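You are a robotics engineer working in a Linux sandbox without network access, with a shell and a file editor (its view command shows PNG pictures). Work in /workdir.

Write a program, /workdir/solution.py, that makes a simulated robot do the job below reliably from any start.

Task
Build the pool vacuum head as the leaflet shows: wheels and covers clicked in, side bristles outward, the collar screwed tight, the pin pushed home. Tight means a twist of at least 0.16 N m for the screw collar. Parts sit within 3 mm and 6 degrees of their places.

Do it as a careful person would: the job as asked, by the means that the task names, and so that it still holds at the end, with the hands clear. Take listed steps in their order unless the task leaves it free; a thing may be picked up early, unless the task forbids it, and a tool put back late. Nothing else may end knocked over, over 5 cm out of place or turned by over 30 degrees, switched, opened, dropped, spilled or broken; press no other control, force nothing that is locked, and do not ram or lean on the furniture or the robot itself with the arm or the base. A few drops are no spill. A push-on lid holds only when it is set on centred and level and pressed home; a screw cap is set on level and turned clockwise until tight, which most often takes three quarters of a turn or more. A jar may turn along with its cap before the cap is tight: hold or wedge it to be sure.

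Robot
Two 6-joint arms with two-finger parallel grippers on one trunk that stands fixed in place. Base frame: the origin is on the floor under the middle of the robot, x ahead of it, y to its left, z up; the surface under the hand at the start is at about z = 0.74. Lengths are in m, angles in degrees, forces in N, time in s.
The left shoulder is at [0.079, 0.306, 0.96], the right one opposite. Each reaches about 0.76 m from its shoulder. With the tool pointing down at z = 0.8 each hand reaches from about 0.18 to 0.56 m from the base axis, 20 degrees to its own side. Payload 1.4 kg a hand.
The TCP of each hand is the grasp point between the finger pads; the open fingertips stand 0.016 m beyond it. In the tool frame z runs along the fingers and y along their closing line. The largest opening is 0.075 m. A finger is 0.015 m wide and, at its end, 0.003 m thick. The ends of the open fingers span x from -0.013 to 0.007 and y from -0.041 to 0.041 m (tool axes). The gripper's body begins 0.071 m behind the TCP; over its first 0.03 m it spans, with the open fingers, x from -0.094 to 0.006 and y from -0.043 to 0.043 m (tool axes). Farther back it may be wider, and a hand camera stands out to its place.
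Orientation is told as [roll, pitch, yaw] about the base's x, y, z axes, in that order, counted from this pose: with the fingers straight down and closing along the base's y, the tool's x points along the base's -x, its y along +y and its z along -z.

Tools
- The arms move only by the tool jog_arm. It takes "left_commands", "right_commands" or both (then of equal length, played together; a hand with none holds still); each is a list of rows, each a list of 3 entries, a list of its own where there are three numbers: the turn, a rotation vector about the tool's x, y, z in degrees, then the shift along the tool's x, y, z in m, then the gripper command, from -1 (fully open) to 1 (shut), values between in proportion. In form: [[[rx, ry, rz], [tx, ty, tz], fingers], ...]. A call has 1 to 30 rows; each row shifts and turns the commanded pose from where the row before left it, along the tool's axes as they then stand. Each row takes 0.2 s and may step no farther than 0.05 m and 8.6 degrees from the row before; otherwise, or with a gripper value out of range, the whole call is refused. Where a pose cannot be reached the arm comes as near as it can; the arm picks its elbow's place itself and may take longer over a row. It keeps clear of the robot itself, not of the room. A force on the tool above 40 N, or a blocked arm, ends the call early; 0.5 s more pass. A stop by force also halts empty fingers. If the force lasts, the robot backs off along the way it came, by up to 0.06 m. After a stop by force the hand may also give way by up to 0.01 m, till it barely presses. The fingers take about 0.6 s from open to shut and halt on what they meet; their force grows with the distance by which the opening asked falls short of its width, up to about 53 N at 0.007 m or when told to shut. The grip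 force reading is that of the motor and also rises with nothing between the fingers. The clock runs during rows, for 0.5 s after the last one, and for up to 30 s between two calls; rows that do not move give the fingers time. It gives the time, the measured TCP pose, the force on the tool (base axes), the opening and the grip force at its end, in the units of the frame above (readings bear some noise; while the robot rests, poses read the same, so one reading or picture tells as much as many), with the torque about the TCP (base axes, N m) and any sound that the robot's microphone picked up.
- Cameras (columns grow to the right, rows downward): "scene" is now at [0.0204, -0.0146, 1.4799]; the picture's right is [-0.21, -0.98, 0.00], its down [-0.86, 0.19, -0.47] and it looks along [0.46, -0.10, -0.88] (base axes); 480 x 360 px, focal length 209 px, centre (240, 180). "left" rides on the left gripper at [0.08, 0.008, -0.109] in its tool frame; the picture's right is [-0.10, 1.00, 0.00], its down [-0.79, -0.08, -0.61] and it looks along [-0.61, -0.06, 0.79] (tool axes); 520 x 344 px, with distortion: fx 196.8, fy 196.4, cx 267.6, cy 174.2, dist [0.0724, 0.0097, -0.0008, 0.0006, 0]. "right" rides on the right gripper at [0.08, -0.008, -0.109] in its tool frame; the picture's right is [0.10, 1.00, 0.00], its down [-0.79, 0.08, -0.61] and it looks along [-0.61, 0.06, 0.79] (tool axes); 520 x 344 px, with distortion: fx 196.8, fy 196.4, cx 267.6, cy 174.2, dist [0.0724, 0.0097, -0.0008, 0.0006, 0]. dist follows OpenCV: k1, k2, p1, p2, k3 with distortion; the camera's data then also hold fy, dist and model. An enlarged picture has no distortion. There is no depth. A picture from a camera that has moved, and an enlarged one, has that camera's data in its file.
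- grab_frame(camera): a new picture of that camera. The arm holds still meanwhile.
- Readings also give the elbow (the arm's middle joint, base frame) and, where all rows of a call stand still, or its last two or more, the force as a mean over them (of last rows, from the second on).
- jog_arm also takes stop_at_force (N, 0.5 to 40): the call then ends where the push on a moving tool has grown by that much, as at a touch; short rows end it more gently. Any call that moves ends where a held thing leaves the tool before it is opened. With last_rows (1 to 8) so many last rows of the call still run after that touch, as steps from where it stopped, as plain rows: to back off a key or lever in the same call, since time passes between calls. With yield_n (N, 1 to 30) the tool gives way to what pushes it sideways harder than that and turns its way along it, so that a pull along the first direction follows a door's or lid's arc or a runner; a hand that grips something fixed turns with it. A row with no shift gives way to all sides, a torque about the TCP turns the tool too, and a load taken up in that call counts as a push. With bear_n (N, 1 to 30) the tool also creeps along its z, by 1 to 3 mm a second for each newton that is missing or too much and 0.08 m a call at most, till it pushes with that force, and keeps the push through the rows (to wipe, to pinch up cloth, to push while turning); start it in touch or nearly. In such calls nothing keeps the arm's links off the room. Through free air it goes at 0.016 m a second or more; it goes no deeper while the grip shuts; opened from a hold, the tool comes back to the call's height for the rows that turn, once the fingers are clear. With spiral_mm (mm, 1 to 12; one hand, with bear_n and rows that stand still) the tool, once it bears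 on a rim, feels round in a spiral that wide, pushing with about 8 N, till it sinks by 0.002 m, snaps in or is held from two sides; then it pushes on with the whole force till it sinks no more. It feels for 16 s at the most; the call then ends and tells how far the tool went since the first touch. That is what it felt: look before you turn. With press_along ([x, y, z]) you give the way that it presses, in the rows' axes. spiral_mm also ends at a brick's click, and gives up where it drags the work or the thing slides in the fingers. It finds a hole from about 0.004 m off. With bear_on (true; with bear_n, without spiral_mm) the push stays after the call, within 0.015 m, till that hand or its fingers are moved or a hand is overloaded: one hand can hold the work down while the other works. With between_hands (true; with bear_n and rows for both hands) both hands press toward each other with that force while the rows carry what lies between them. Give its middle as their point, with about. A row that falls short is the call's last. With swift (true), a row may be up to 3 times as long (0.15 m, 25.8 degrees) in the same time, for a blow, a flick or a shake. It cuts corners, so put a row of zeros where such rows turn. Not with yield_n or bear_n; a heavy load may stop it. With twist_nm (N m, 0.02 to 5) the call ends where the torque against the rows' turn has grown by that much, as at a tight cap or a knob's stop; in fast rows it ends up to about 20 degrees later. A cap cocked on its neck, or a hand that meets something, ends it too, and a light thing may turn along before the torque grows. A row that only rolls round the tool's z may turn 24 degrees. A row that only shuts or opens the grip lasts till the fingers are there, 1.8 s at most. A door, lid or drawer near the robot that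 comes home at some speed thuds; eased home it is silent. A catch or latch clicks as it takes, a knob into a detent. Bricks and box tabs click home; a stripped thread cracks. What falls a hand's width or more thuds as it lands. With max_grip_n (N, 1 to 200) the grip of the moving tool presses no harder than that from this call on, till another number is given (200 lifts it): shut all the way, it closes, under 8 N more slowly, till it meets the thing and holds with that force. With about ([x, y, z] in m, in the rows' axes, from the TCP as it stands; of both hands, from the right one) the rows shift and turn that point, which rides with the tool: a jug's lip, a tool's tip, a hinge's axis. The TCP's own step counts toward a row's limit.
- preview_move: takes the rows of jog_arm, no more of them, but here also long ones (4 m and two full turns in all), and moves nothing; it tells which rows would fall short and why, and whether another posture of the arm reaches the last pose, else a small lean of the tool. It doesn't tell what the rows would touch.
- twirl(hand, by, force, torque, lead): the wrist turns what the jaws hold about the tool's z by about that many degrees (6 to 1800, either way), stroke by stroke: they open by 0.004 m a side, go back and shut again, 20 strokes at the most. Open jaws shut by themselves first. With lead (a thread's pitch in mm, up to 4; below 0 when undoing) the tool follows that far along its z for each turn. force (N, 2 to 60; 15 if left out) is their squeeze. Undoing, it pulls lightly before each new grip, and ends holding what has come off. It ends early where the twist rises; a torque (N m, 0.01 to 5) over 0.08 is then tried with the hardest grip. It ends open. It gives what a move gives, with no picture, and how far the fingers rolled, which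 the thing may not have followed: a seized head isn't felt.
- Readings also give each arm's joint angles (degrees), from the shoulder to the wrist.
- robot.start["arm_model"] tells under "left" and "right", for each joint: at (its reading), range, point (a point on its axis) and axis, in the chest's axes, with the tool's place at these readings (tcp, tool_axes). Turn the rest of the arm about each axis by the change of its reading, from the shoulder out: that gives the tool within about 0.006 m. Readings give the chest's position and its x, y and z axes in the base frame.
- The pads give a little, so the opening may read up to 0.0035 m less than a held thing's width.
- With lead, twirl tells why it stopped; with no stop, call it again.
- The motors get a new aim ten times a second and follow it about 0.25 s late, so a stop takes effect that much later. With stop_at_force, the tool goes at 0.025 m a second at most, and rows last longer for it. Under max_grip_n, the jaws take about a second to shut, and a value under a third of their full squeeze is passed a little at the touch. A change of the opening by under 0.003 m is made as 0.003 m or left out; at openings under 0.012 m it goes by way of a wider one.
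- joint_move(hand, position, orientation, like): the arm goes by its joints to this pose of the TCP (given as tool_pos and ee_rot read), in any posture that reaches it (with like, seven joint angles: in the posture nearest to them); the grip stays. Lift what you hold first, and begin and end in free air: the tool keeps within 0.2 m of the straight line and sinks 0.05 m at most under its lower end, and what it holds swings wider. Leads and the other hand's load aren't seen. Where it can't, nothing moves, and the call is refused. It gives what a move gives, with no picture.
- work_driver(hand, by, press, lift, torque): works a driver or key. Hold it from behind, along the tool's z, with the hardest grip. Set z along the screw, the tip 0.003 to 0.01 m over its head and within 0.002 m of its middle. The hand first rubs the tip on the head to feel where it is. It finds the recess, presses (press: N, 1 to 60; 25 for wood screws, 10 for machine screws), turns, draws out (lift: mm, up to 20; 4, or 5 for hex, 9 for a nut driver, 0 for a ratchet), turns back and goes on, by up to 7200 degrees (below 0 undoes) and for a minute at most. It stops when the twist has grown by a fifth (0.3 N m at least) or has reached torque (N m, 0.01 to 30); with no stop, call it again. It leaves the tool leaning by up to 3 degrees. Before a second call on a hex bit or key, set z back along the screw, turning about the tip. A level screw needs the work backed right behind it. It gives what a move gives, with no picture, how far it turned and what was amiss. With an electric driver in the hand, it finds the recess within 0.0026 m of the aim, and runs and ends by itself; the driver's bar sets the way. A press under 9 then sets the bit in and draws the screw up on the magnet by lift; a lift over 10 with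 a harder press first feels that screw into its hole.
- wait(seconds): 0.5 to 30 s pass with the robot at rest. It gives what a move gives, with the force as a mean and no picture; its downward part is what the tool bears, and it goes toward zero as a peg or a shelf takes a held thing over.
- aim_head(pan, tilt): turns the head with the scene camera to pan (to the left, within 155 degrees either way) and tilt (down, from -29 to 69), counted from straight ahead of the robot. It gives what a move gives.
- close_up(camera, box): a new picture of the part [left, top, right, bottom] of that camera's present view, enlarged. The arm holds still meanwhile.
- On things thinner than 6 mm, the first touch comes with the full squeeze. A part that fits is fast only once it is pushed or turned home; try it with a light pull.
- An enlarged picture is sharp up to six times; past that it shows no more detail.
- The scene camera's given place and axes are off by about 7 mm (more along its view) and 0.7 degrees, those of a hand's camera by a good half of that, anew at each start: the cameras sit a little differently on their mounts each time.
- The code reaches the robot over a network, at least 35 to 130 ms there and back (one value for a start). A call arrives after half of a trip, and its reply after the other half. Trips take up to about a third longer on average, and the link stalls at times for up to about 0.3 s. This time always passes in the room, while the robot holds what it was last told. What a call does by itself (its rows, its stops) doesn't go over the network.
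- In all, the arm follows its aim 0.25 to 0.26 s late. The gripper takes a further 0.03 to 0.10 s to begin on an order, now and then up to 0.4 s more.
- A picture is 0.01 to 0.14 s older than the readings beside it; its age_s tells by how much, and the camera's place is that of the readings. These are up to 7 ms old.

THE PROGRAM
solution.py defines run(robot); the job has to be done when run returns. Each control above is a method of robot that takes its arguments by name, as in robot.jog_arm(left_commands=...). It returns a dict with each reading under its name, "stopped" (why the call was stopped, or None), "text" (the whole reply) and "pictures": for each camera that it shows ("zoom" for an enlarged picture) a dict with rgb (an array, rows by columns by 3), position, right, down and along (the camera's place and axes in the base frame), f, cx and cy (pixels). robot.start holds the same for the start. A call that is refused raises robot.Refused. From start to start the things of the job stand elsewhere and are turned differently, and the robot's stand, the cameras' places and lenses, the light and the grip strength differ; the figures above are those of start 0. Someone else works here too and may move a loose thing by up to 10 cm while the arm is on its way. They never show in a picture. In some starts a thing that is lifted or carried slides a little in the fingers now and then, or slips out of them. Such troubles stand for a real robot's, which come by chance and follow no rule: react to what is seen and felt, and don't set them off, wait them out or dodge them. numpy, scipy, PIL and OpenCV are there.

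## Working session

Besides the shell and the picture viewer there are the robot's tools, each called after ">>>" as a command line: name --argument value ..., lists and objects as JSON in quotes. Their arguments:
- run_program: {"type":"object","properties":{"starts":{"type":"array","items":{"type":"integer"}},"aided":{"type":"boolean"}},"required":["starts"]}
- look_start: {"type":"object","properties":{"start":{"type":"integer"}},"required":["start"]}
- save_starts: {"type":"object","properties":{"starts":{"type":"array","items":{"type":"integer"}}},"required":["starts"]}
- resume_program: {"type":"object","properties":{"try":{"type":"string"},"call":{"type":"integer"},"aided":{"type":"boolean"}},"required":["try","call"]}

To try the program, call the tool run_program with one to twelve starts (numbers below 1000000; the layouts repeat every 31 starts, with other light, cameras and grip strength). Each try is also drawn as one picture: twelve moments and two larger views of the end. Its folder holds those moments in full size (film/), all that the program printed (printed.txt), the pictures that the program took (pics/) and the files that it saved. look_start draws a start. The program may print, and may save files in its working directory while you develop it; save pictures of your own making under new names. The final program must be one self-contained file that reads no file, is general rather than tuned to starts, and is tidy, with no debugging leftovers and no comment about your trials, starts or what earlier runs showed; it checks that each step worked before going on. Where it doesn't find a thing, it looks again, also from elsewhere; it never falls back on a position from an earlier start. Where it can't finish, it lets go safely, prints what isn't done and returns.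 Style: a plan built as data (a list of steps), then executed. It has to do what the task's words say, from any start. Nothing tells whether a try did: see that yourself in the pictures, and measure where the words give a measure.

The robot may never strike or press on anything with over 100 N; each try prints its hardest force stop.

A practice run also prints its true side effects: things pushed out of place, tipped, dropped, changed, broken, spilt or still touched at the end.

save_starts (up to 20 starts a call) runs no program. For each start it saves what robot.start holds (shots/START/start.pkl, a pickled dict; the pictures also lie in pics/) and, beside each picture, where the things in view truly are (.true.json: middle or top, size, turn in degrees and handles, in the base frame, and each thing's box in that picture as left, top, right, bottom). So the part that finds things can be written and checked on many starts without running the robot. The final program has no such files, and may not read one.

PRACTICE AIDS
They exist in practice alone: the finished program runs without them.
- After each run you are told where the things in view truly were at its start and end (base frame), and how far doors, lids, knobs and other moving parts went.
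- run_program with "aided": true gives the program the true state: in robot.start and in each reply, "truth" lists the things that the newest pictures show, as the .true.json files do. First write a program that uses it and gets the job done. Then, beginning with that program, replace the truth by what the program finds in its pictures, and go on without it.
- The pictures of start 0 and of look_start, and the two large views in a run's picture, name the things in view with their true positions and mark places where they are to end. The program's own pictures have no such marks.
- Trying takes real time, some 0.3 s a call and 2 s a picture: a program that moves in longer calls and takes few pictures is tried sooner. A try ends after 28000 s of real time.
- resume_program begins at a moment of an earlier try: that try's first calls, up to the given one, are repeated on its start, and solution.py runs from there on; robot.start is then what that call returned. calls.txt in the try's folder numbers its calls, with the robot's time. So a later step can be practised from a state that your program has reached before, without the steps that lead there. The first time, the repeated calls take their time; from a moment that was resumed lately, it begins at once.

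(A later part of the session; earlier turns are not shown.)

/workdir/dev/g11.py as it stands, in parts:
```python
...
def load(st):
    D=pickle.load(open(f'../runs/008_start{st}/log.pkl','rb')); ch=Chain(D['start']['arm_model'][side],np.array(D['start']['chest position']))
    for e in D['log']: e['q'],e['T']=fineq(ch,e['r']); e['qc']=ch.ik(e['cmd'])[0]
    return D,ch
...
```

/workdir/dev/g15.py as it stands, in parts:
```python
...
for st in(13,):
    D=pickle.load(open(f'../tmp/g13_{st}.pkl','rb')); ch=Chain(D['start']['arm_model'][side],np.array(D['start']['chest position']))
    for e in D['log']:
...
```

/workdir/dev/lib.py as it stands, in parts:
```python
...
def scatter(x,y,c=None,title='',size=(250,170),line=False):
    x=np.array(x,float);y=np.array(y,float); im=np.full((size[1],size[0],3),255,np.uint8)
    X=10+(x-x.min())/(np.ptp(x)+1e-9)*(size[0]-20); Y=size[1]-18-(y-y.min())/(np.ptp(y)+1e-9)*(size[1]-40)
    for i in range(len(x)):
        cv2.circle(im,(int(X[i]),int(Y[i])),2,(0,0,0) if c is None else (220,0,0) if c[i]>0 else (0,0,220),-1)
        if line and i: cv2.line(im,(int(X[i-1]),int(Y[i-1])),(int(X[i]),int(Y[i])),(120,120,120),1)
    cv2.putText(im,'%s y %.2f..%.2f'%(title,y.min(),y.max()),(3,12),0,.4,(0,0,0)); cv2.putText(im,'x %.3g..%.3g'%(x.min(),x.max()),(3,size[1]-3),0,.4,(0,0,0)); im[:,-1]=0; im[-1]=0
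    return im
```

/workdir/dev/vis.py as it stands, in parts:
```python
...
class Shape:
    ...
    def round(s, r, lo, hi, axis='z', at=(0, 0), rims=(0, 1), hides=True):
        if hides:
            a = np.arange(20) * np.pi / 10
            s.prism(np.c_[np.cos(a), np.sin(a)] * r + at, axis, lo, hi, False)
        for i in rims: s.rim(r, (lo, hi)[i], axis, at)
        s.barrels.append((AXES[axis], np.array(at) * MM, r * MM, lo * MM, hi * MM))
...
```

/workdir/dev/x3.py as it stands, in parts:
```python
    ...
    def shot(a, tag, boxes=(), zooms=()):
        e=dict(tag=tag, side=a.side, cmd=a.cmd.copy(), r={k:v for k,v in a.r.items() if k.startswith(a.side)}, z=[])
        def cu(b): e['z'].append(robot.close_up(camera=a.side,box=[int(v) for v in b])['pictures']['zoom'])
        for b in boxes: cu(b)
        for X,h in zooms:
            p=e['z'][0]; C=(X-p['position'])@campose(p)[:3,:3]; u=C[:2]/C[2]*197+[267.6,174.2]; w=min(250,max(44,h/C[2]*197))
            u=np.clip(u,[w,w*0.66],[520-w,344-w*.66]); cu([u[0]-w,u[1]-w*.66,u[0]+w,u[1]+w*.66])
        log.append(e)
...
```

View /workdir/tmp/a.png

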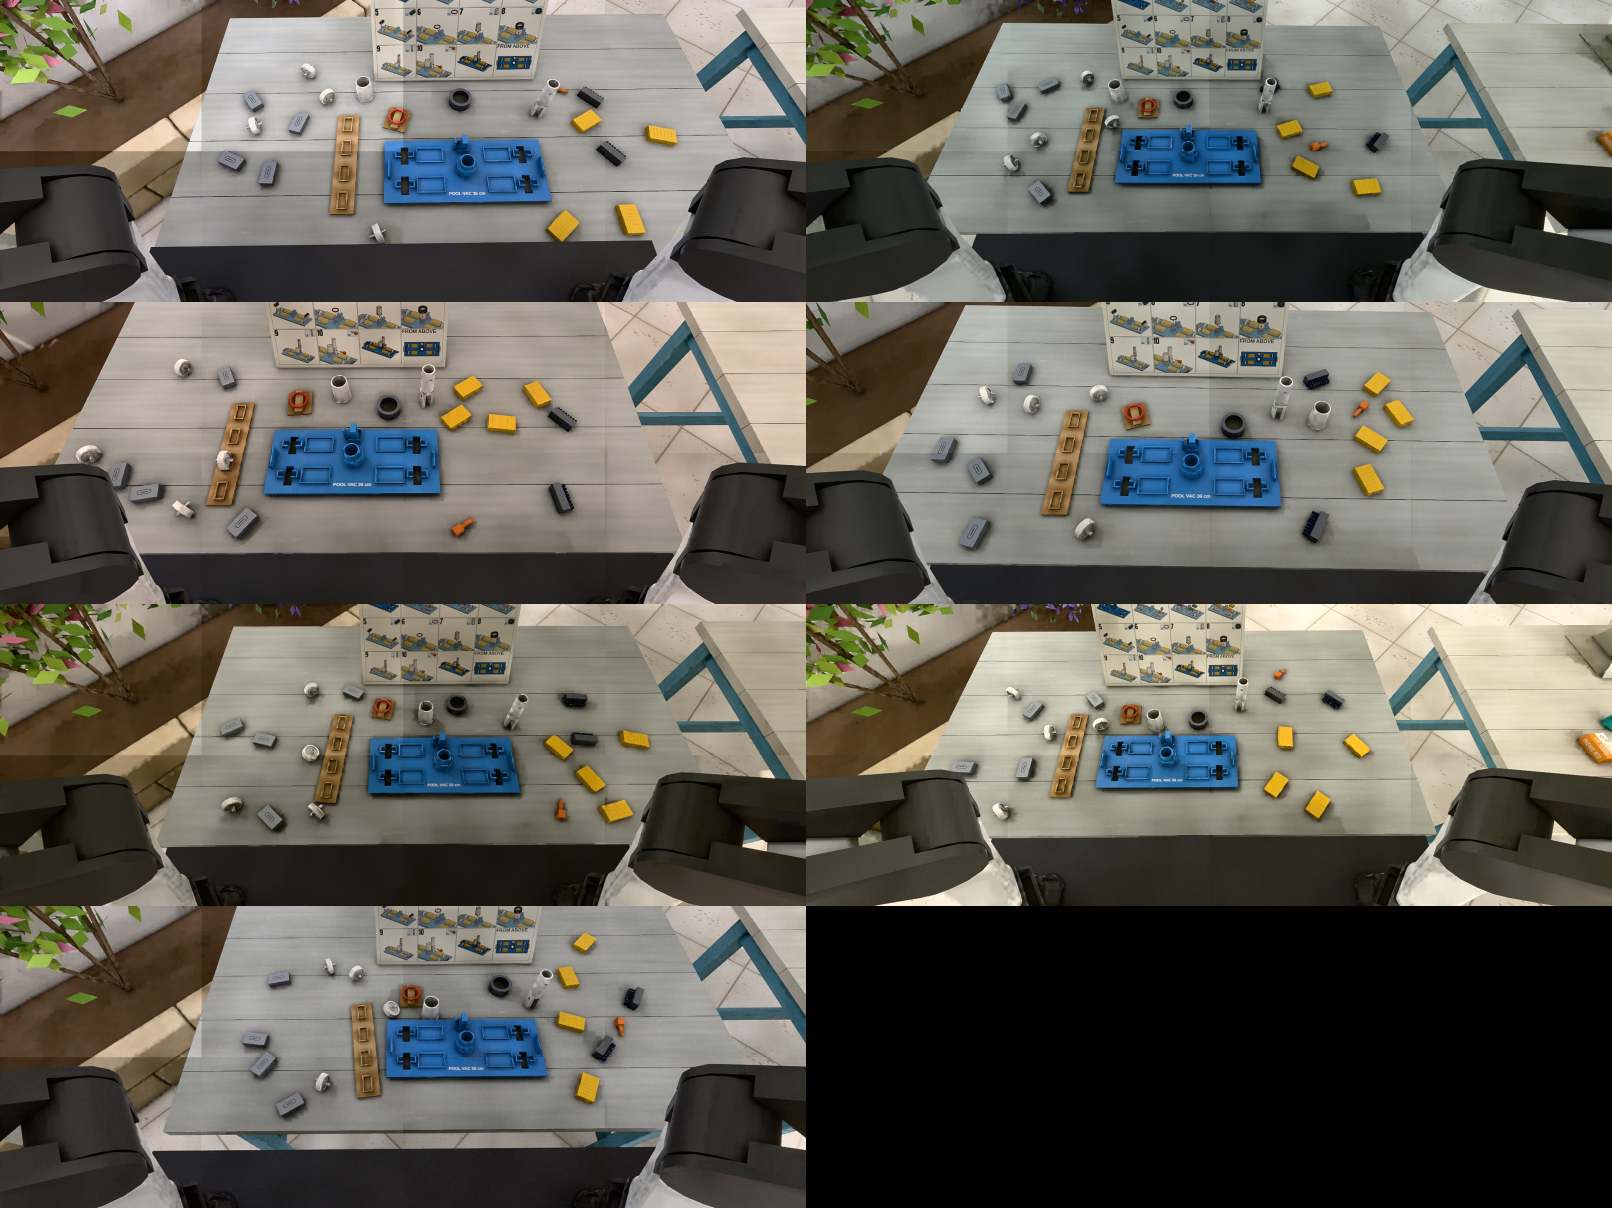

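```bash
mkdir -p /workdir/src && cd /workdir/src && cat > a_geometry.py <<'E'
import cv2
import numpy as np
from scipy.spatial import ConvexHull
from scipy.spatial.transform import Rotation

MM = 1e-3
DEG = np.pi / 180
TABLE = 0.74
UP = np.array([0.0, 0.0, 1.0])
DOWN = np.diag([-1.0, 1.0, -1.0])


# ---------------------------------------------------------------- geometry

def rot(v):
    """The rotation matrix of a rotation vector."""
    a = np.sqrt(v[0] ** 2 + v[1] ** 2 + v[2] ** 2) + 1e-12
    K = np.array([[0, -v[2], v[1]], [v[2], 0, -v[0]], [-v[1], v[0], 0]]) / a
    return np.eye(3) + np.sin(a) * K + (1 - np.cos(a)) * K @ K


def rx(a):
    return rot((a, 0, 0))


def ry(a):
    return rot((0, a, 0))


def rz(a):
    return rot((0, 0, a))


def rotvec(R):
    return Rotation.from_matrix(R).as_rotvec()


def angle(R):
    return np.arccos(np.clip((np.trace(R) - 1) / 2, -1, 1))


def turn_onto(a, b):
    """The least rotation that takes direction a to direction b."""
    v = np.cross(a, b)
    return rot(unit(v) * np.arctan2(norm(v), np.dot(a, b)))


def norm(v):
    return float(np.linalg.norm(v))


def unit(v):
    return np.asarray(v) / (norm(v) + 1e-12)


def pose(p=(0, 0, 0), R=None):
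    T = np.eye(4)
    T[:3, 3] = p
    if R is not None:
        T[:3, :3] = R
    return T


def inv(T):
    return pose(-T[:3, :3].T @ T[:3, 3], T[:3, :3].T)


def shifted(T, d):
    return pose(T[:3, 3] + d, T[:3, :3])


def turned(T, R):
    """The pose T turned about its own origin by R, given in the outer frame."""
    return pose(T[:3, 3], R @ T[:3, :3])


def apply(T, P):
    return P @ T[:3, :3].T + T[:3, 3]


def offset(A, B):
    """Shift and turn, in the outer frame, that take pose A to pose B."""
    return np.r_[B[:3, 3] - A[:3, 3], rotvec(B[:3, :3] @ A[:3, :3].T)]


def moved(T, x):
    return pose(T[:3, 3] + x[:3], rot(x[3:]) @ T[:3, :3])


def circle(n, start=0.0):
    a = (np.arange(n) + start) * 2 * np.pi / n
    return np.c_[np.cos(a), np.sin(a)]


def grid(*axes):
    return np.stack(np.meshgrid(*axes, indexing='ij'), -1).reshape(-1, len(axes))


AXES = {'z': np.eye(3), 'x': np.eye(3)[[2, 0, 1]], 'y': np.eye(3)[[1, 2, 0]]}


class Shape:
    """Convex solids, which hide what is behind them, and the edges that a picture shows. Built in mm."""

    def __init__(self):
        self.corners, self.planes, self.lines, self.rims, self.barrels = [], [], [], [], []

    def solid(self, points):
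        points = np.array(points, float) * MM
        planes = ConvexHull(points).equations
        self.corners.append(points)
        self.planes.append(planes[np.unique(planes.round(6), axis=0, return_index=True)[1]].astype(np.float32))

    def path(self, points):
        points = np.array(points, float) * MM
        self.lines += zip(points, points[1:])

    def loop(self, points):
        self.path([*points, points[0]])

    def prism(self, outline, axis, lo, hi, edges=True):
        a, b = (np.array([[u, v, w] for u, v in outline], float) @ AXES[axis].T for w in (lo, hi))
        self.solid(np.r_[a, b])
        if edges:
            self.loop(a)
            self.loop(b)
            self.lines += zip(a * MM, b * MM)

    def box(self, x, y, z, edges=True):
        self.prism([(x[0], y[0]), (x[1], y[0]), (x[1], y[1]), (x[0], y[1])], 'z', *z, edges)

    def rim(self, r, height, axis='z', at=(0, 0)):
        self.rims.append((AXES[axis], np.array([*at, height]) * MM, r * MM))

    def drum(self, r, lo, hi, axis='z', at=(0, 0), rims=(0, 1), bore=0):
        """A cylinder, or a tube where a bore is given."""
        ring = circle(16)
        if bore:
            for a, b in zip(ring, np.roll(ring, 1, 0)):
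                self.prism(np.array([a * r, b * r, b * bore * 1.02, a * bore * 1.02]) + at, axis, lo, hi, False)
        else:
            self.prism(ring * r + at, axis, lo, hi, False)
        for i in rims:
            self.rim(r, (lo, hi)[i], axis, at)
        self.barrels.append((AXES[axis], np.array(at) * MM, r * MM, lo * MM, hi * MM))

    def samples(self, eye, gap):
        """Points on the edges and on the outlines of round sides as seen from eye, and their tangents."""
        lines, points, tangents = list(self.lines), [], []
        for A, at, r, lo, hi in self.barrels:
            e = (eye @ A)[:2] - at
            for side in (-1, 1):
                a = np.arctan2(e[1], e[0]) + side * np.arccos(r / max(norm(e), r * 1.001))
                c = at + r * np.array([np.cos(a), np.sin(a)])
                lines.append((A @ [*c, lo], A @ [*c, hi]))
        a, b = np.array(lines).transpose(1, 0, 2)
        length = np.linalg.norm(b - a, axis=1)
        n = np.floor(length / gap + 0.37).astype(int)
        i = np.repeat(np.arange(len(n)), n)
        t = (np.arange(n.sum()) - np.repeat(np.cumsum(n) - n, n) + 0.5) / n[i]
        points.append(a[i] + t[:, None] * (b - a)[i])
        tangents.append((b - a)[i] / length[i, None])
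        for A, centre, r in self.rims:
            c = circle(max(6, int(2 * np.pi * r / gap)), 0.3)
            points.append((centre + r * c @ np.eye(3)[:2]) @ A.T)
            tangents.append(c @ [[0, 1, 0], [-1, 0, 0]] @ A.T)
        return np.vstack(points), np.vstack(tangents)

    def hides(self, P, eye, grow=-0.12 * MM):
        """Which of the points P a solid, grown by so much, hides from eye."""
        if not len(P) or not self.planes:
            return np.zeros(len(P), bool)
        E = np.vstack(self.planes) - np.float32([0, 0, 0, grow])
        first = np.cumsum([0] + [len(e) for e in self.planes[:-1]])
        a = E[:, :3] @ P.T.astype(np.float32) + E[:, 3:]
        b = (E[:, :3] @ eye.astype(np.float32) + E[:, 3])[:, None]
        t = a / np.where(a == b, np.float32(1e-9), a - b)
        enter = np.maximum.reduceat(np.where(a > 0, np.where(b > 0, 9, t), 0), first)
        leave = np.minimum.reduceat(np.where(b > 0, t, 1), first)
        return (enter < leave).any(0)
E
cat > c_vision.py <<'E'


# ---------------------------------------------------------------- pictures

def ramp(v, lo, hi):
    return np.clip((v - lo) / (hi - lo), 0, 1)


def given_pose(shot):
    axes = np.array([shot['right'], shot['down'], shot['along']]).T
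    return pose(shot['position'], Rotation.from_matrix(axes).as_matrix())


class Picture:
    """A picture without distortion, taken from pose T, of things about `distance` away."""

    def __init__(self, shot, T, distance):
        self.rgb, self.f, self.T, self.distance = shot['rgb'], shot['f'], T, distance
        self.centre = np.array([shot['cx'], shot['cy']]) - 0.5
        self.size = np.array(self.rgb.shape[1::-1])
        self.image = cv2.GaussianBlur(np.sqrt(self.rgb.astype(np.float32) + 4) * 16, (0, 0), 0.7)
        self.maps = {}

    def pixels(self, C):
        return C[..., :2] / np.maximum(C[..., 2:], 1e-3) * self.f + self.centre

    def project(self, P):
        return self.pixels(apply(inv(self.T), P))

    def rays(self, u):
        return np.concatenate([(u - self.centre) / self.f, np.ones_like(u[..., :1])], -1) @ self.T[:3, :3].T

    def on_plane(self, u, point, normal=UP):
        rays = self.rays(u)
        return self.T[:3, 3] + rays * (np.dot(point - self.T[:3, 3], normal) / (rays @ normal))[..., None]

    def scale(self, point):
        """Pixels to the metre at that point."""
        return self.f / max(0.08, self.T[:3, 2] @ (point - self.T[:3, 3]))

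    def grain(self):
        """Two maps that tell the direction of edges: cosine and sine of twice its angle, faded where there is none."""
        if 'grain' not in self.maps:
            soft = cv2.GaussianBlur(self.image, (0, 0), 0.9)
            gx, gy = cv2.Sobel(soft, -1, 1, 0) / 8, cv2.Sobel(soft, -1, 0, 1) / 8
            xx, yy, xy = (gx * gx).sum(2), (gy * gy).sum(2), (gx * gy).sum(2)
            self.maps['grain'] = (xx - yy) / (xx + yy + 30), 2 * xy / (xx + yy + 30)
        return self.maps['grain']

    def tone(self, name):
        """How well each pixel has the named colour (0 to 1), taking the table around it as a neutral grey."""
        if name not in self.maps:
            if 'relative' not in self.maps:
                small = cv2.resize(self.rgb, None, fx=0.125, fy=0.125, interpolation=cv2.INTER_AREA)
                plain = (np.ptp(small, axis=2) < 0.22 * small.max(2)) & (small.max(2) > 70)
                small[~plain] = np.median(small[plain], 0) if plain.any() else 150
                ground = cv2.medianBlur(small, min(99, int(0.008 * self.f / self.distance) * 2 + 1))
                ground = cv2.resize(cv2.blur(ground.astype(np.float32), (3, 3)), tuple(self.size))
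                r, g, b = cv2.split(np.log((self.image / 16) ** 2 + 6) - np.log(ground + 10))
                self.maps['relative'] = g, r - g, g - b
            self.maps[name] = TONES[name](*self.maps['relative']).astype(np.float32)
        return self.maps[name]

    def cover(self, shape, T):
        """The pixels that the shape's solids cover."""
        mask = np.zeros(self.rgb.shape[:2], np.uint8)
        for corners in shape.corners:
            u = np.clip(self.project(apply(T, corners)), -4000, 4000)
            cv2.fillConvexPoly(mask, cv2.convexHull(np.round(u * 16).astype(np.int32)), 1, shift=4)
        return mask


def neutral(red, yellow):
    return ramp(np.hypot(red, yellow), 0.35, 0.2)


TONES = {
    'blue': lambda light, red, yellow: ramp(-red - yellow, 0.35, 0.7),
    'yellow': lambda light, red, yellow: ramp(yellow - red, 0.3, 0.55) * ramp(red, 0.6, 0.45),
    'orange': lambda light, red, yellow: ramp(red, 0.38, 0.55) * ramp(yellow - 0.5 * red, -0.1, 0.1),
    'red': lambda light, red, yellow: ramp(red, 0.5, 0.8) * ramp(yellow - 0.5 * red, 0.1, -0.1),
    'card': lambda light, red, yellow: ramp(red + yellow, 0.3, 0.5) * ramp(red, 0.6, 0.45) * ramp(yellow, 1.0, 0.8),
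    'white': lambda light, red, yellow: ramp(light, -0.02, 0.2) * neutral(red, yellow),
    'grey': lambda light, red, yellow: ramp(-light - 3 * yellow, 0.15, 0.4) * neutral(red, yellow),
    'dark': lambda light, red, yellow: ramp(-light - 2 * yellow, 0.25, 0.6) * ramp(abs(red), 0.5, 0.3),
}


def visible(shape, T, pic, others=(), gap=5):
    """Edge points of the shape at T that the picture shows, gap pixels apart: points, pixels and normals there."""
    eye, M = apply(inv(T), pic.T[:3, 3]), inv(pic.T) @ T
    P, tangent = shape.samples(eye, gap / pic.scale(T[:3, 3]))
    C = apply(M, P)
    u = pic.pixels(C)
    i = np.flatnonzero((C[:, 2] > 0.02) & (u > 3).all(1) & (u < pic.size - 4).all(1))
    for other, at in others:
        i = i[~other.hides(apply(inv(at) @ T, P[i]), apply(inv(at), pic.T[:3, 3]), 0.6 * MM)]
    i = i[~shape.hides(P[i], eye)]
    t = (pic.pixels(C[i] + 1e-4 * tangent[i] @ M[:3, :3].T) - u[i]) * C[i, 2:] / (1e-4 * pic.f)
    length = np.linalg.norm(t, axis=1)
    keep = length > 0.2
    return P[i[keep]], u[i[keep]], t[keep, ::-1] * [-1, 1] / length[keep, None]


def read(image, u):
    return image[tuple(np.clip(np.round(u).astype(int), 0, np.array(image.shape[1::-1]) - 1).T[::-1])]


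def window_sum(image, u, weights, reach):
    """For every shift within reach, the weighted sum of the image at the shifted pixels u."""
    if not len(u):
        return np.zeros((2 * reach + 1, 2 * reach + 1), np.float32)
    u = np.round(u).astype(int)
    lo, hi = u.min(0), u.max(0) + 1
    kernel = np.zeros((hi - lo)[::-1], np.float32)
    np.add.at(kernel, tuple((u - lo).T[::-1]), weights)
    patch = cv2.warpAffine(image, np.float32([[1, 0, reach - lo[0]], [0, 1, reach - lo[1]]]),
                           tuple(hi - lo + 2 * reach), flags=cv2.INTER_NEAREST)
    return cv2.matchTemplate(patch, kernel, cv2.TM_CCORR)


def likeness(shape, tone, T, pic, others=(), reach=0):
    """For every shift within reach: how well the shape's edges, and the colour step at its outline, suit the picture."""
    _, u, n = visible(shape, T, pic, others, 3)
    if len(u) < 8:
        return np.zeros((2, 2 * reach + 1, 2 * reach + 1))
    cos, sin = pic.grain()
    edges = (window_sum(cos, u, n[:, 0] ** 2 - n[:, 1] ** 2, reach) + window_sum(sin, u, 2 * n[:, 0] * n[:, 1], reach))
    mask = pic.cover(shape, T)
    inward = read(mask, u + 2 * n).astype(np.float32) - read(mask, u - 2 * n)
    colour = window_sum(pic.tone(tone), np.r_[u + 2 * n, u - 2 * n], np.r_[inward, -inward], reach)
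    return np.array([edges / len(u), colour / max(8, abs(inward).sum())])


def search(shape, tone, guesses, pic, others, reach, normal=UP):
    """Slides each guessed pose by up to reach (m) in the plane of that normal; gives (score, pose), best first."""
    found = []
    for T in guesses:
        pixels = int(np.ceil(reach * pic.scale(T[:3, 3])))
        fall = np.linspace(-1, 1, 2 * pixels + 1) ** 2
        score = likeness(shape, tone, T, pic, others, pixels).sum(0) - 0.04 * (fall + fall[:, None])
        shift = np.array(np.unravel_index(score.argmax(), score.shape)[::-1]) - pixels
        seen = visible(shape, T, pic, (), 12)[0]
        middle = apply(T, seen.mean(0)) if len(seen) else T[:3, 3]
        found.append((score.max(), shifted(T, pic.on_plane(pic.project(middle) + shift, middle, normal) - middle)))
    return sorted(found, key=lambda f: -f[0])


def edge_marks(image, u, n, reach):
    """The strongest steps of colour along the normals n: their offsets in pixels and their strengths."""
    along = np.arange(-reach - 2, reach + 3, dtype=np.float32)
    steps = []
    for side in (-1.5, 0, 1.5):
        xy = ((u + side * n[:, ::-1] * [1, -1])[:, None] + along[:, None] * n[:, None]).astype(np.float32)
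        v = cv2.remap(image, xy, None, cv2.INTER_LINEAR, borderMode=cv2.BORDER_REPLICATE).reshape(*xy.shape[:2], -1)
        steps.append((v[:, 2:] - v[:, :-2]) / 2)
    m = np.linalg.norm(sum(steps) / 3, axis=2) - 0.5 * np.linalg.norm(steps[0] - steps[2], axis=2)
    a, b, c = m[:, :-2], m[:, 1:-1], m[:, 2:]
    peak = np.where((b > a) & (b >= c) & (b > 1.6), b, 0)
    place = along[2:-2] + np.clip(0.5 * (a - c) / np.minimum(a - 2 * b + c, -1e-6), -0.5, 0.5)
    best = np.argsort(-peak * np.exp(-0.5 * (along[2:-2] / reach) ** 2), axis=1)[:, :4]
    return np.take_along_axis(place, best, 1), np.take_along_axis(peak, best, 1)


def choose_marks(residual, strength, sigma):
    """For each edge point the mark that suits it best: its residual and its weight."""
    weight = strength / (strength + 5) * np.exp(-0.5 * (residual / sigma) ** 2)
    best = weight.argmax(1)[:, None]
    return np.take_along_axis(residual, best, 1)[:, 0], np.take_along_axis(weight, best, 1)[:, 0]


def slopes(pic, T, P, n):
    """The pixels of the shape's points P, and how a shift and a turn of the shape move them along their normals."""
    arms = P @ T[:3, :3].T
    C = apply(inv(pic.T), arms + T[:3, 3])
    g = np.c_[n, -(n * C[:, :2]).sum(1) / C[:, 2]] * (pic.f / C[:, 2:]) @ pic.T[:3, :3].T
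    return pic.pixels(C), np.c_[g, np.cross(arms, g)]


def belief(shift, turn, R=np.eye(3)):
    """The information matrix of a pose that is known to so many mm and degrees along and about the axes R."""
    A = np.kron(np.eye(2), R)
    return A @ np.diag(np.r_[np.ones(3) * shift * MM, np.ones(3) * turn * DEG] ** -2) @ A.T


def fit(shape, T, pics, info, others=(), reaches=(3, 1.2, 0.5), prior=None, tone=None):
    """Moves the shape till its edges lie on those of the pictures, or of a tone in them, which are sought within
    the reaches (mm) in turn. Gives the pose, how well it fits (0 to 1) and its information matrix."""
    prior = T if prior is None else prior
    H, quality = info, 0.0
    for reach in reaches:
        marks = []
        for pic in pics:
            P, u, n = visible(shape, T, pic, others)
            pixels = max(2, round(reach * MM * pic.scale(T[:3, 3])))
            if len(P):
                image = pic.tone(tone) * 80 if tone else pic.image
                marks.append((pic, P, u, n, pixels, *edge_marks(image, u, n, pixels)))
        for share in np.geomspace(0.6, 0.25, 5) if marks else ():
            H, b, weights = info.copy(), info @ offset(T, prior), []
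            for pic, P, u, n, pixels, place, strength in marks:
                now, J = slopes(pic, T, P, n)
                sigma = max(0.7, share * pixels)
                residual, weight = choose_marks(place - ((now - u) * n).sum(1)[:, None], strength, sigma)
                k = weight / (2 * sigma) ** 2
                H += (J.T * k) @ J
                b += J.T @ (k * residual)
                weights.append(weight)
            T = moved(T, np.linalg.solve(H, b))
            quality = np.concatenate(weights).sum() / max(30, sum(map(len, weights)))
    return T, quality, H
E
cd ../dev && cat > parts.py <<'E'
G0=dict(
wheel=dict(r=20,h=7,b=1,ri=16.5,ar=3,al=17,hr=7,hh=7),
weight=dict(x=14.8,y=26.8,z=8.4,lx=4.6,ly=12.5),
cover=dict(x=18.5,y=30.5,z=7.8),
brush=dict(x=28.5,y=8.7,z=12.5,bx=26,by=22.5,b0=-10,b1=3),
ring=dict(r=21.5,ri=17,z=2.5),
swivel=dict(r=19.5,ri=17,z=29.5,fr=21.5,fh=3),
collar=dict(r=27.5,ri=20.5,z=11,t=3),
fork=dict(z=62,r=14,ri=11.5,px=11,p0=6.5,p1=12,ph=45,bx=11,bh=6,hz=34,hr=4.4),
pin=dict(x=7.7,y=9.5,r=4,l=38,t=39.5,tr=2.5))
def wheel(g):
    s=Shape(); s.drum(g.r,-g.h+g.b,g.h-g.b,'y'); s.drum(g.ar,-g.al,g.al,'y')
    for k in(-1,1): s.rim(g.ri,k*g.h,'y'); s.rim(g.r-g.b,k*g.h,'y')
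    s.prism(circle(16)*(g.r-g.b),'y',-g.h,g.h,False); return s
def weight(g):
    s=Shape(); s.box((-g.x,g.x),(-g.y,g.y),(-g.z,g.z)); return s
def cover(g):
    s=Shape(); s.box((-g.x,g.x),(-g.y,g.y),(-g.z,g.z)); return s
def brush(g):
    s=Shape(); s.box((-g.x,g.x),(-g.y,g.y),(-g.z,g.z)); s.box((-g.bx,g.bx),(g.y,g.by),(g.b0,g.b1)); return s
def ring(g):
    s=Shape(); s.drum(g.r,-g.z,g.z,bore=g.ri); s.rim(g.ri,g.z); s.rim(g.ri,-g.z); return s
def swivel(g):
    s=Shape(); s.drum(g.r,-g.z+g.fh,g.z); s.drum(g.fr,-g.z,-g.z+g.fh); s.rim(g.ri,g.z); return s
def collar(g):
    s=Shape(); s.drum(g.r,-g.z,g.z); s.rim(g.ri,g.z); return s
def fork(g):
    s=Shape(); z=-g.z+g.ph; s.drum(g.r,z+g.bh,g.z); s.rim(g.ri,g.z); s.box((-g.bx,g.bx),(-g.p1,g.p1),(z,z+g.bh))
    for k in(-1,1): s.box((-g.px,g.px),(k*g.p0,k*g.p1),(-g.z,z)); s.rim(g.hr,k*g.p1,'y',(-g.z+g.hz,0))
    return s
def pin(g):
    s=Shape(); s.box((-g.x,g.x),(-g.y,g.y),(-g.x,g.x)); s.drum(g.r,g.y,g.l,'y',rims=(0,)); s.rim(g.tr,g.t,'y'); return s
def build(k,g): return globals()[k](type('G',(),g))
TONE=dict(wheel='white',weight='grey',cover='yellow',brush='dark',ring='red',swivel='white',collar='dark',fork='white',pin='orange')
def fingers(w):
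    s=Shape()
    for k in(-1,1):
        def P(pts): return [(x,k*(w*500+t),z) for x,t,z in pts]
        s.solid(P([(7,0,16),(7.8,2.6,15.7),(-3.5,0,16),(-3.5,2.6,15.7),(8.2,0,-12),(8.2,7.4,-12.3),(-28,0,-12),(-28,5,-12)]))
        s.solid(P([(8.2,0,-12),(8.2,7.4,-12.3),(-28,0,-12),(-28,5,-12),(8.5,22,-47.6),(8.5,1,-71),(8.5,24,-71),(-60,2,-47),(-60,15,-47),(-60,2,-71),(-60,15,-71)]))
    return s
E
cat > lib2.py <<'E'
import os,pickle,glob,sys,time
_d=os.path.dirname(os.path.abspath(__file__))
for _f in ('a_geometry.py','c_vision.py'): exec(open(os.path.join(_d,'../src',_f)).read())
exec(open(os.path.join(_d,'draw.py')).read())
E
cat > draw.py <<'E'
np.set_printoptions(precision=2,suppress=True,linewidth=200)
def draw(pic,items,scale=1,others=(),gap=4):
    im=cv2.resize(pic.rgb,None,fx=scale,fy=scale,interpolation=cv2.INTER_CUBIC).copy()
    for k,(shape,T) in enumerate(items):
        for p in visible(shape,T,pic,others,gap)[1]: cv2.circle(im,tuple(np.round(((p+0.5)*scale-0.5)*16).astype(int)),8,[(255,0,0),(0,255,0),(255,0,255),(0,255,255)][k%4],-1,cv2.LINE_AA,4)
    return im
def label(im,t): cv2.putText(im,t,(3,14),0,.5,(0,0,0),3); cv2.putText(im,t,(3,14),0,.5,(255,255,0),1); return im
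def crop(im,u,w,h): return cv2.warpAffine(im,np.float32([[1,0,w/2-u[0]],[0,1,h/2-u[1]]]),(w,h),flags=cv2.INTER_NEAREST)
def save(fn,ims,cols=3):
    h=max(i.shape[0] for i in ims); w=max(i.shape[1] for i in ims); M=np.zeros((h*-(-len(ims)//cols),w*cols,3),np.uint8)
    for k,i in enumerate(ims): M[k//cols*h:k//cols*h+i.shape[0],k%cols*w:k%cols*w+i.shape[1]]=i
    cv2.imwrite(fn,M[...,::-1])
def scatter(x,y,c=None,title='',size=(250,170),line=False):
    x=np.array(x,float);y=np.array(y,float); im=np.full((size[1],size[0],3),255,np.uint8)
    X=10+(x-x.min())/(np.ptp(x)+1e-9)*(size[0]-20); Y=size[1]-18-(y-y.min())/(np.ptp(y)+1e-9)*(size[1]-40)
    for i in range(len(x)):
        cv2.circle(im,(int(X[i]),int(Y[i])),2,(0,0,0) if c is None else (220,0,0) if c[i]>0 else (0,0,220),-1)
        if line and i: cv2.line(im,(int(X[i-1]),int(Y[i-1])),(int(X[i]),int(Y[i])),(120,120,120),1)
    cv2.putText(im,'%s y %.2f..%.2f'%(title,y.min(),y.max()),(3,12),0,.4,(0,0,0)); cv2.putText(im,'x %.3g..%.3g'%(x.min(),x.max()),(3,size[1]-3),0,.4,(0,0,0)); im[:,-1]=0; im[-1]=0
    return im
E
cat > h1.py <<'E'
from lib2 import *
exec(open('parts.py').read())
def tool(r,s): return pose(r[s+'_tool_pos'],Rotation.from_euler('xyz',r[s+'_ee_rot'],degrees=True).as_matrix()@DOWN)
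def half(z,k): return dict(z,rgb=cv2.resize(z['rgb'],None,fx=k,fy=k,interpolation=cv2.INTER_AREA),f=z['f']*k,cx=z['cx']*k,cy=z['cy']*k)
V={k:[] for k in G0}; names={'weight cover':'cover','fork pin':'pin','vacuum wheel':'wheel','ballast weight':'weight','slip ring':'ring','hose swivel':'swivel','side brush':'brush'}
for st in(13,2,3):
    for e in pickle.load(open(f'../runs/006_start{st}/log.pkl','rb'))['log']:
        if e['tag']!='deck': t=e['tag'][1]; V[names[t['name']]].append(dict(z=e['z'][1],c=np.array(t['centre']),tool=tool(e['r'],e['side'])))
for st in(2,12):
    D=pickle.load(open(f'../runs/007_start{st}/log.pkl','rb'))
    for p in D['pics']:
        if p['tag'] in('fork','collar','wheel'):
            z=p['z']; pic=Picture(z,given_pose(z),.2); tr=D['start']['truth']
            if p['tag']=='collar': m=cv2.blur(pic.tone('dark')*(pic.cover(fingers(.075),tool(p['r'],p['side']))==0),(110,110)); m[:,:250]=0; m[290:]=0; c=pic.on_plane(np.array(np.unravel_index(m.argmax(),m.shape)[::-1],float),np.array([0,0,.751]))
            else: c=np.array([t['centre'] for t in tr if t['name']=='pole fork' and p['tag']=='fork' or p['tag']=='wheel' and 'wheel' in t['name'] and t['centre'][2]<.759][0])
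            V[p['tag']].append(dict(z=z,c=c,tool=tool(p['r'],p['side'])))
F=fingers(.075)
for k in V:
    s=build(k,G0[k]); t0=time.time()
    for v in V[k]:
        z=v['z']; v['pic']=pic=Picture(z,given_pose(z),.2); sm=Picture(half(z,.5),pic.T,.2); v['others']=oth=[(F,v['tool'])]
        R0=rx(57*DEG) if k=='wheel' and v['c'][2]<.759 else np.eye(3)
        H=[pose(v['c'],rz(a*DEG)@R0) for a in (range(0,360,12) if k in('wheel','brush','pin') else range(0,180,12) if k in('weight','cover','fork') else [0])]
        R=[fit(s,T,[pic],belief(12,5),oth,(5,3,2,1.2,.6)) for sc,T in search(s,TONE[k],H,sm,oth,.04)[:3]]
        v['T'],v['q'],_=max(R,key=lambda r:r[1])
    print(k,np.array([v['q'] for v in V[k]]),'%.1fs'%(time.time()-t0))
pickle.dump({k:[{a:b for a,b in v.items() if a not in('pic','others')} for v in V[k]] for k in V},open('../tmp/h1.pkl','wb'))
E
OMP_NUM_THREADS=1 python h1.py
```

```text
wheel [0.4  0.59 0.39 0.44 0.36 0.33 0.37 0.42 0.44 0.47 0.47 0.46 0.41 0.45 0.46 0.44 0.46 0.48 0.47 0.41] 3.5s
weight [0.65 0.59 0.66 0.6  0.51 0.43 0.45 0.53 0.53 0.44 0.47] 1.1s
cover [0.74 0.77 0.65 0.74 0.66 0.65 0.62 0.65 0.63 0.66] 1.3s
brush [0.39 0.5  0.39 0.47 0.51 0.5  0.46 0.46] 1.1s
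ring [0.53 0.5  0.54 0.52 0.47 0.49 0.53 0.5  0.51 0.5 ] 0.2s
swivel [0.37 0.38 0.34 0.36] 0.1s
collar [0.47 0.41 0.49 0.51 0.5  0.48] 0.1s
fork [0.26 0.25 0.44 0.14 0.37 0.36] 0.5s
pin [0.56 0.58 0.52 0.58 0.54 0.48 0.52 0.53 0.45 0.51 0.53 0.51] 1.2s
```

```bash
cd /workdir && ls && ls src dev tmp runs && wc -l src/* dev/*.py
```

```text
dev
pics
runs
shots
solution.py
src
start0
tmp
tools
dev:
base.py
draw.py
f1.py
g1.py
g10.py
g11.py
g12.py
g13.py
g14.py
g15.py
g2.py
g3.py
g4.py
g5.py
g6.py
g7.py
g8.py
g9.py
geofit.py
h1.py
lib.py
lib2.py
parts.py
shapes.py
v1.py
v2.py
v3.py
v4.py
vis.py
x1.py
x2.py
x3.py
x4.py
x5.py
x6.py

runs:
002_start0
003_start0
004_start13
005_start1
005_start5
005_start6
005_start8
006_start13
006_start2
006_start3
007_start12
007_start2
008_start13
008_start2
008_start5
009_start31
009_start33
009_start34
009_start35
009_start37
009_start38
009_start40
009_start41
009_start43
009_start45
009_start47
009_start49

src:
a_geometry.py
c_vision.py

tmp:
a.png
b.png
c.png
cams.pkl
g13_13.pkl
g13_2.pkl
g13_5.pkl
g2.pkl
g3.pkl
g4.pkl
g5.pkl
g6.pkl
h1.pkl
p7.pkl
t13.png
t2.png
t5.png
  180 src/a_geometry.py
  211 src/c_vision.py
  109 dev/base.py
   20 dev/draw.py
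   38 dev/f1.py
   23 dev/g1.py
   17 dev/g10.py
   22 dev/g11.py
   18 dev/g12.py
   29 dev/g13.py
   14 dev/g14.py
    8 dev/g15.py
   15 dev/g2.py
   16 dev/g3.py
   24 dev/g4.py
   20 dev/g5.py
   23 dev/g6.py
   30 dev/g7.py
   16 dev/g8.py
   18 dev/g9.py
   36 dev/geofit.py
   27 dev/h1.py
   12 dev/lib.py
    4 dev/lib2.py
   41 dev/parts.py
   37 dev/shapes.py
    6 dev/v1.py
    9 dev/v2.py
   12 dev/v3.py
    9 dev/v4.py
  165 dev/vis.py
   28 dev/x1.py
   18 dev/x2.py
   49 dev/x3.py
   45 dev/x4.py
   35 dev/x5.py
    5 dev/x6.py
 1389 total
```

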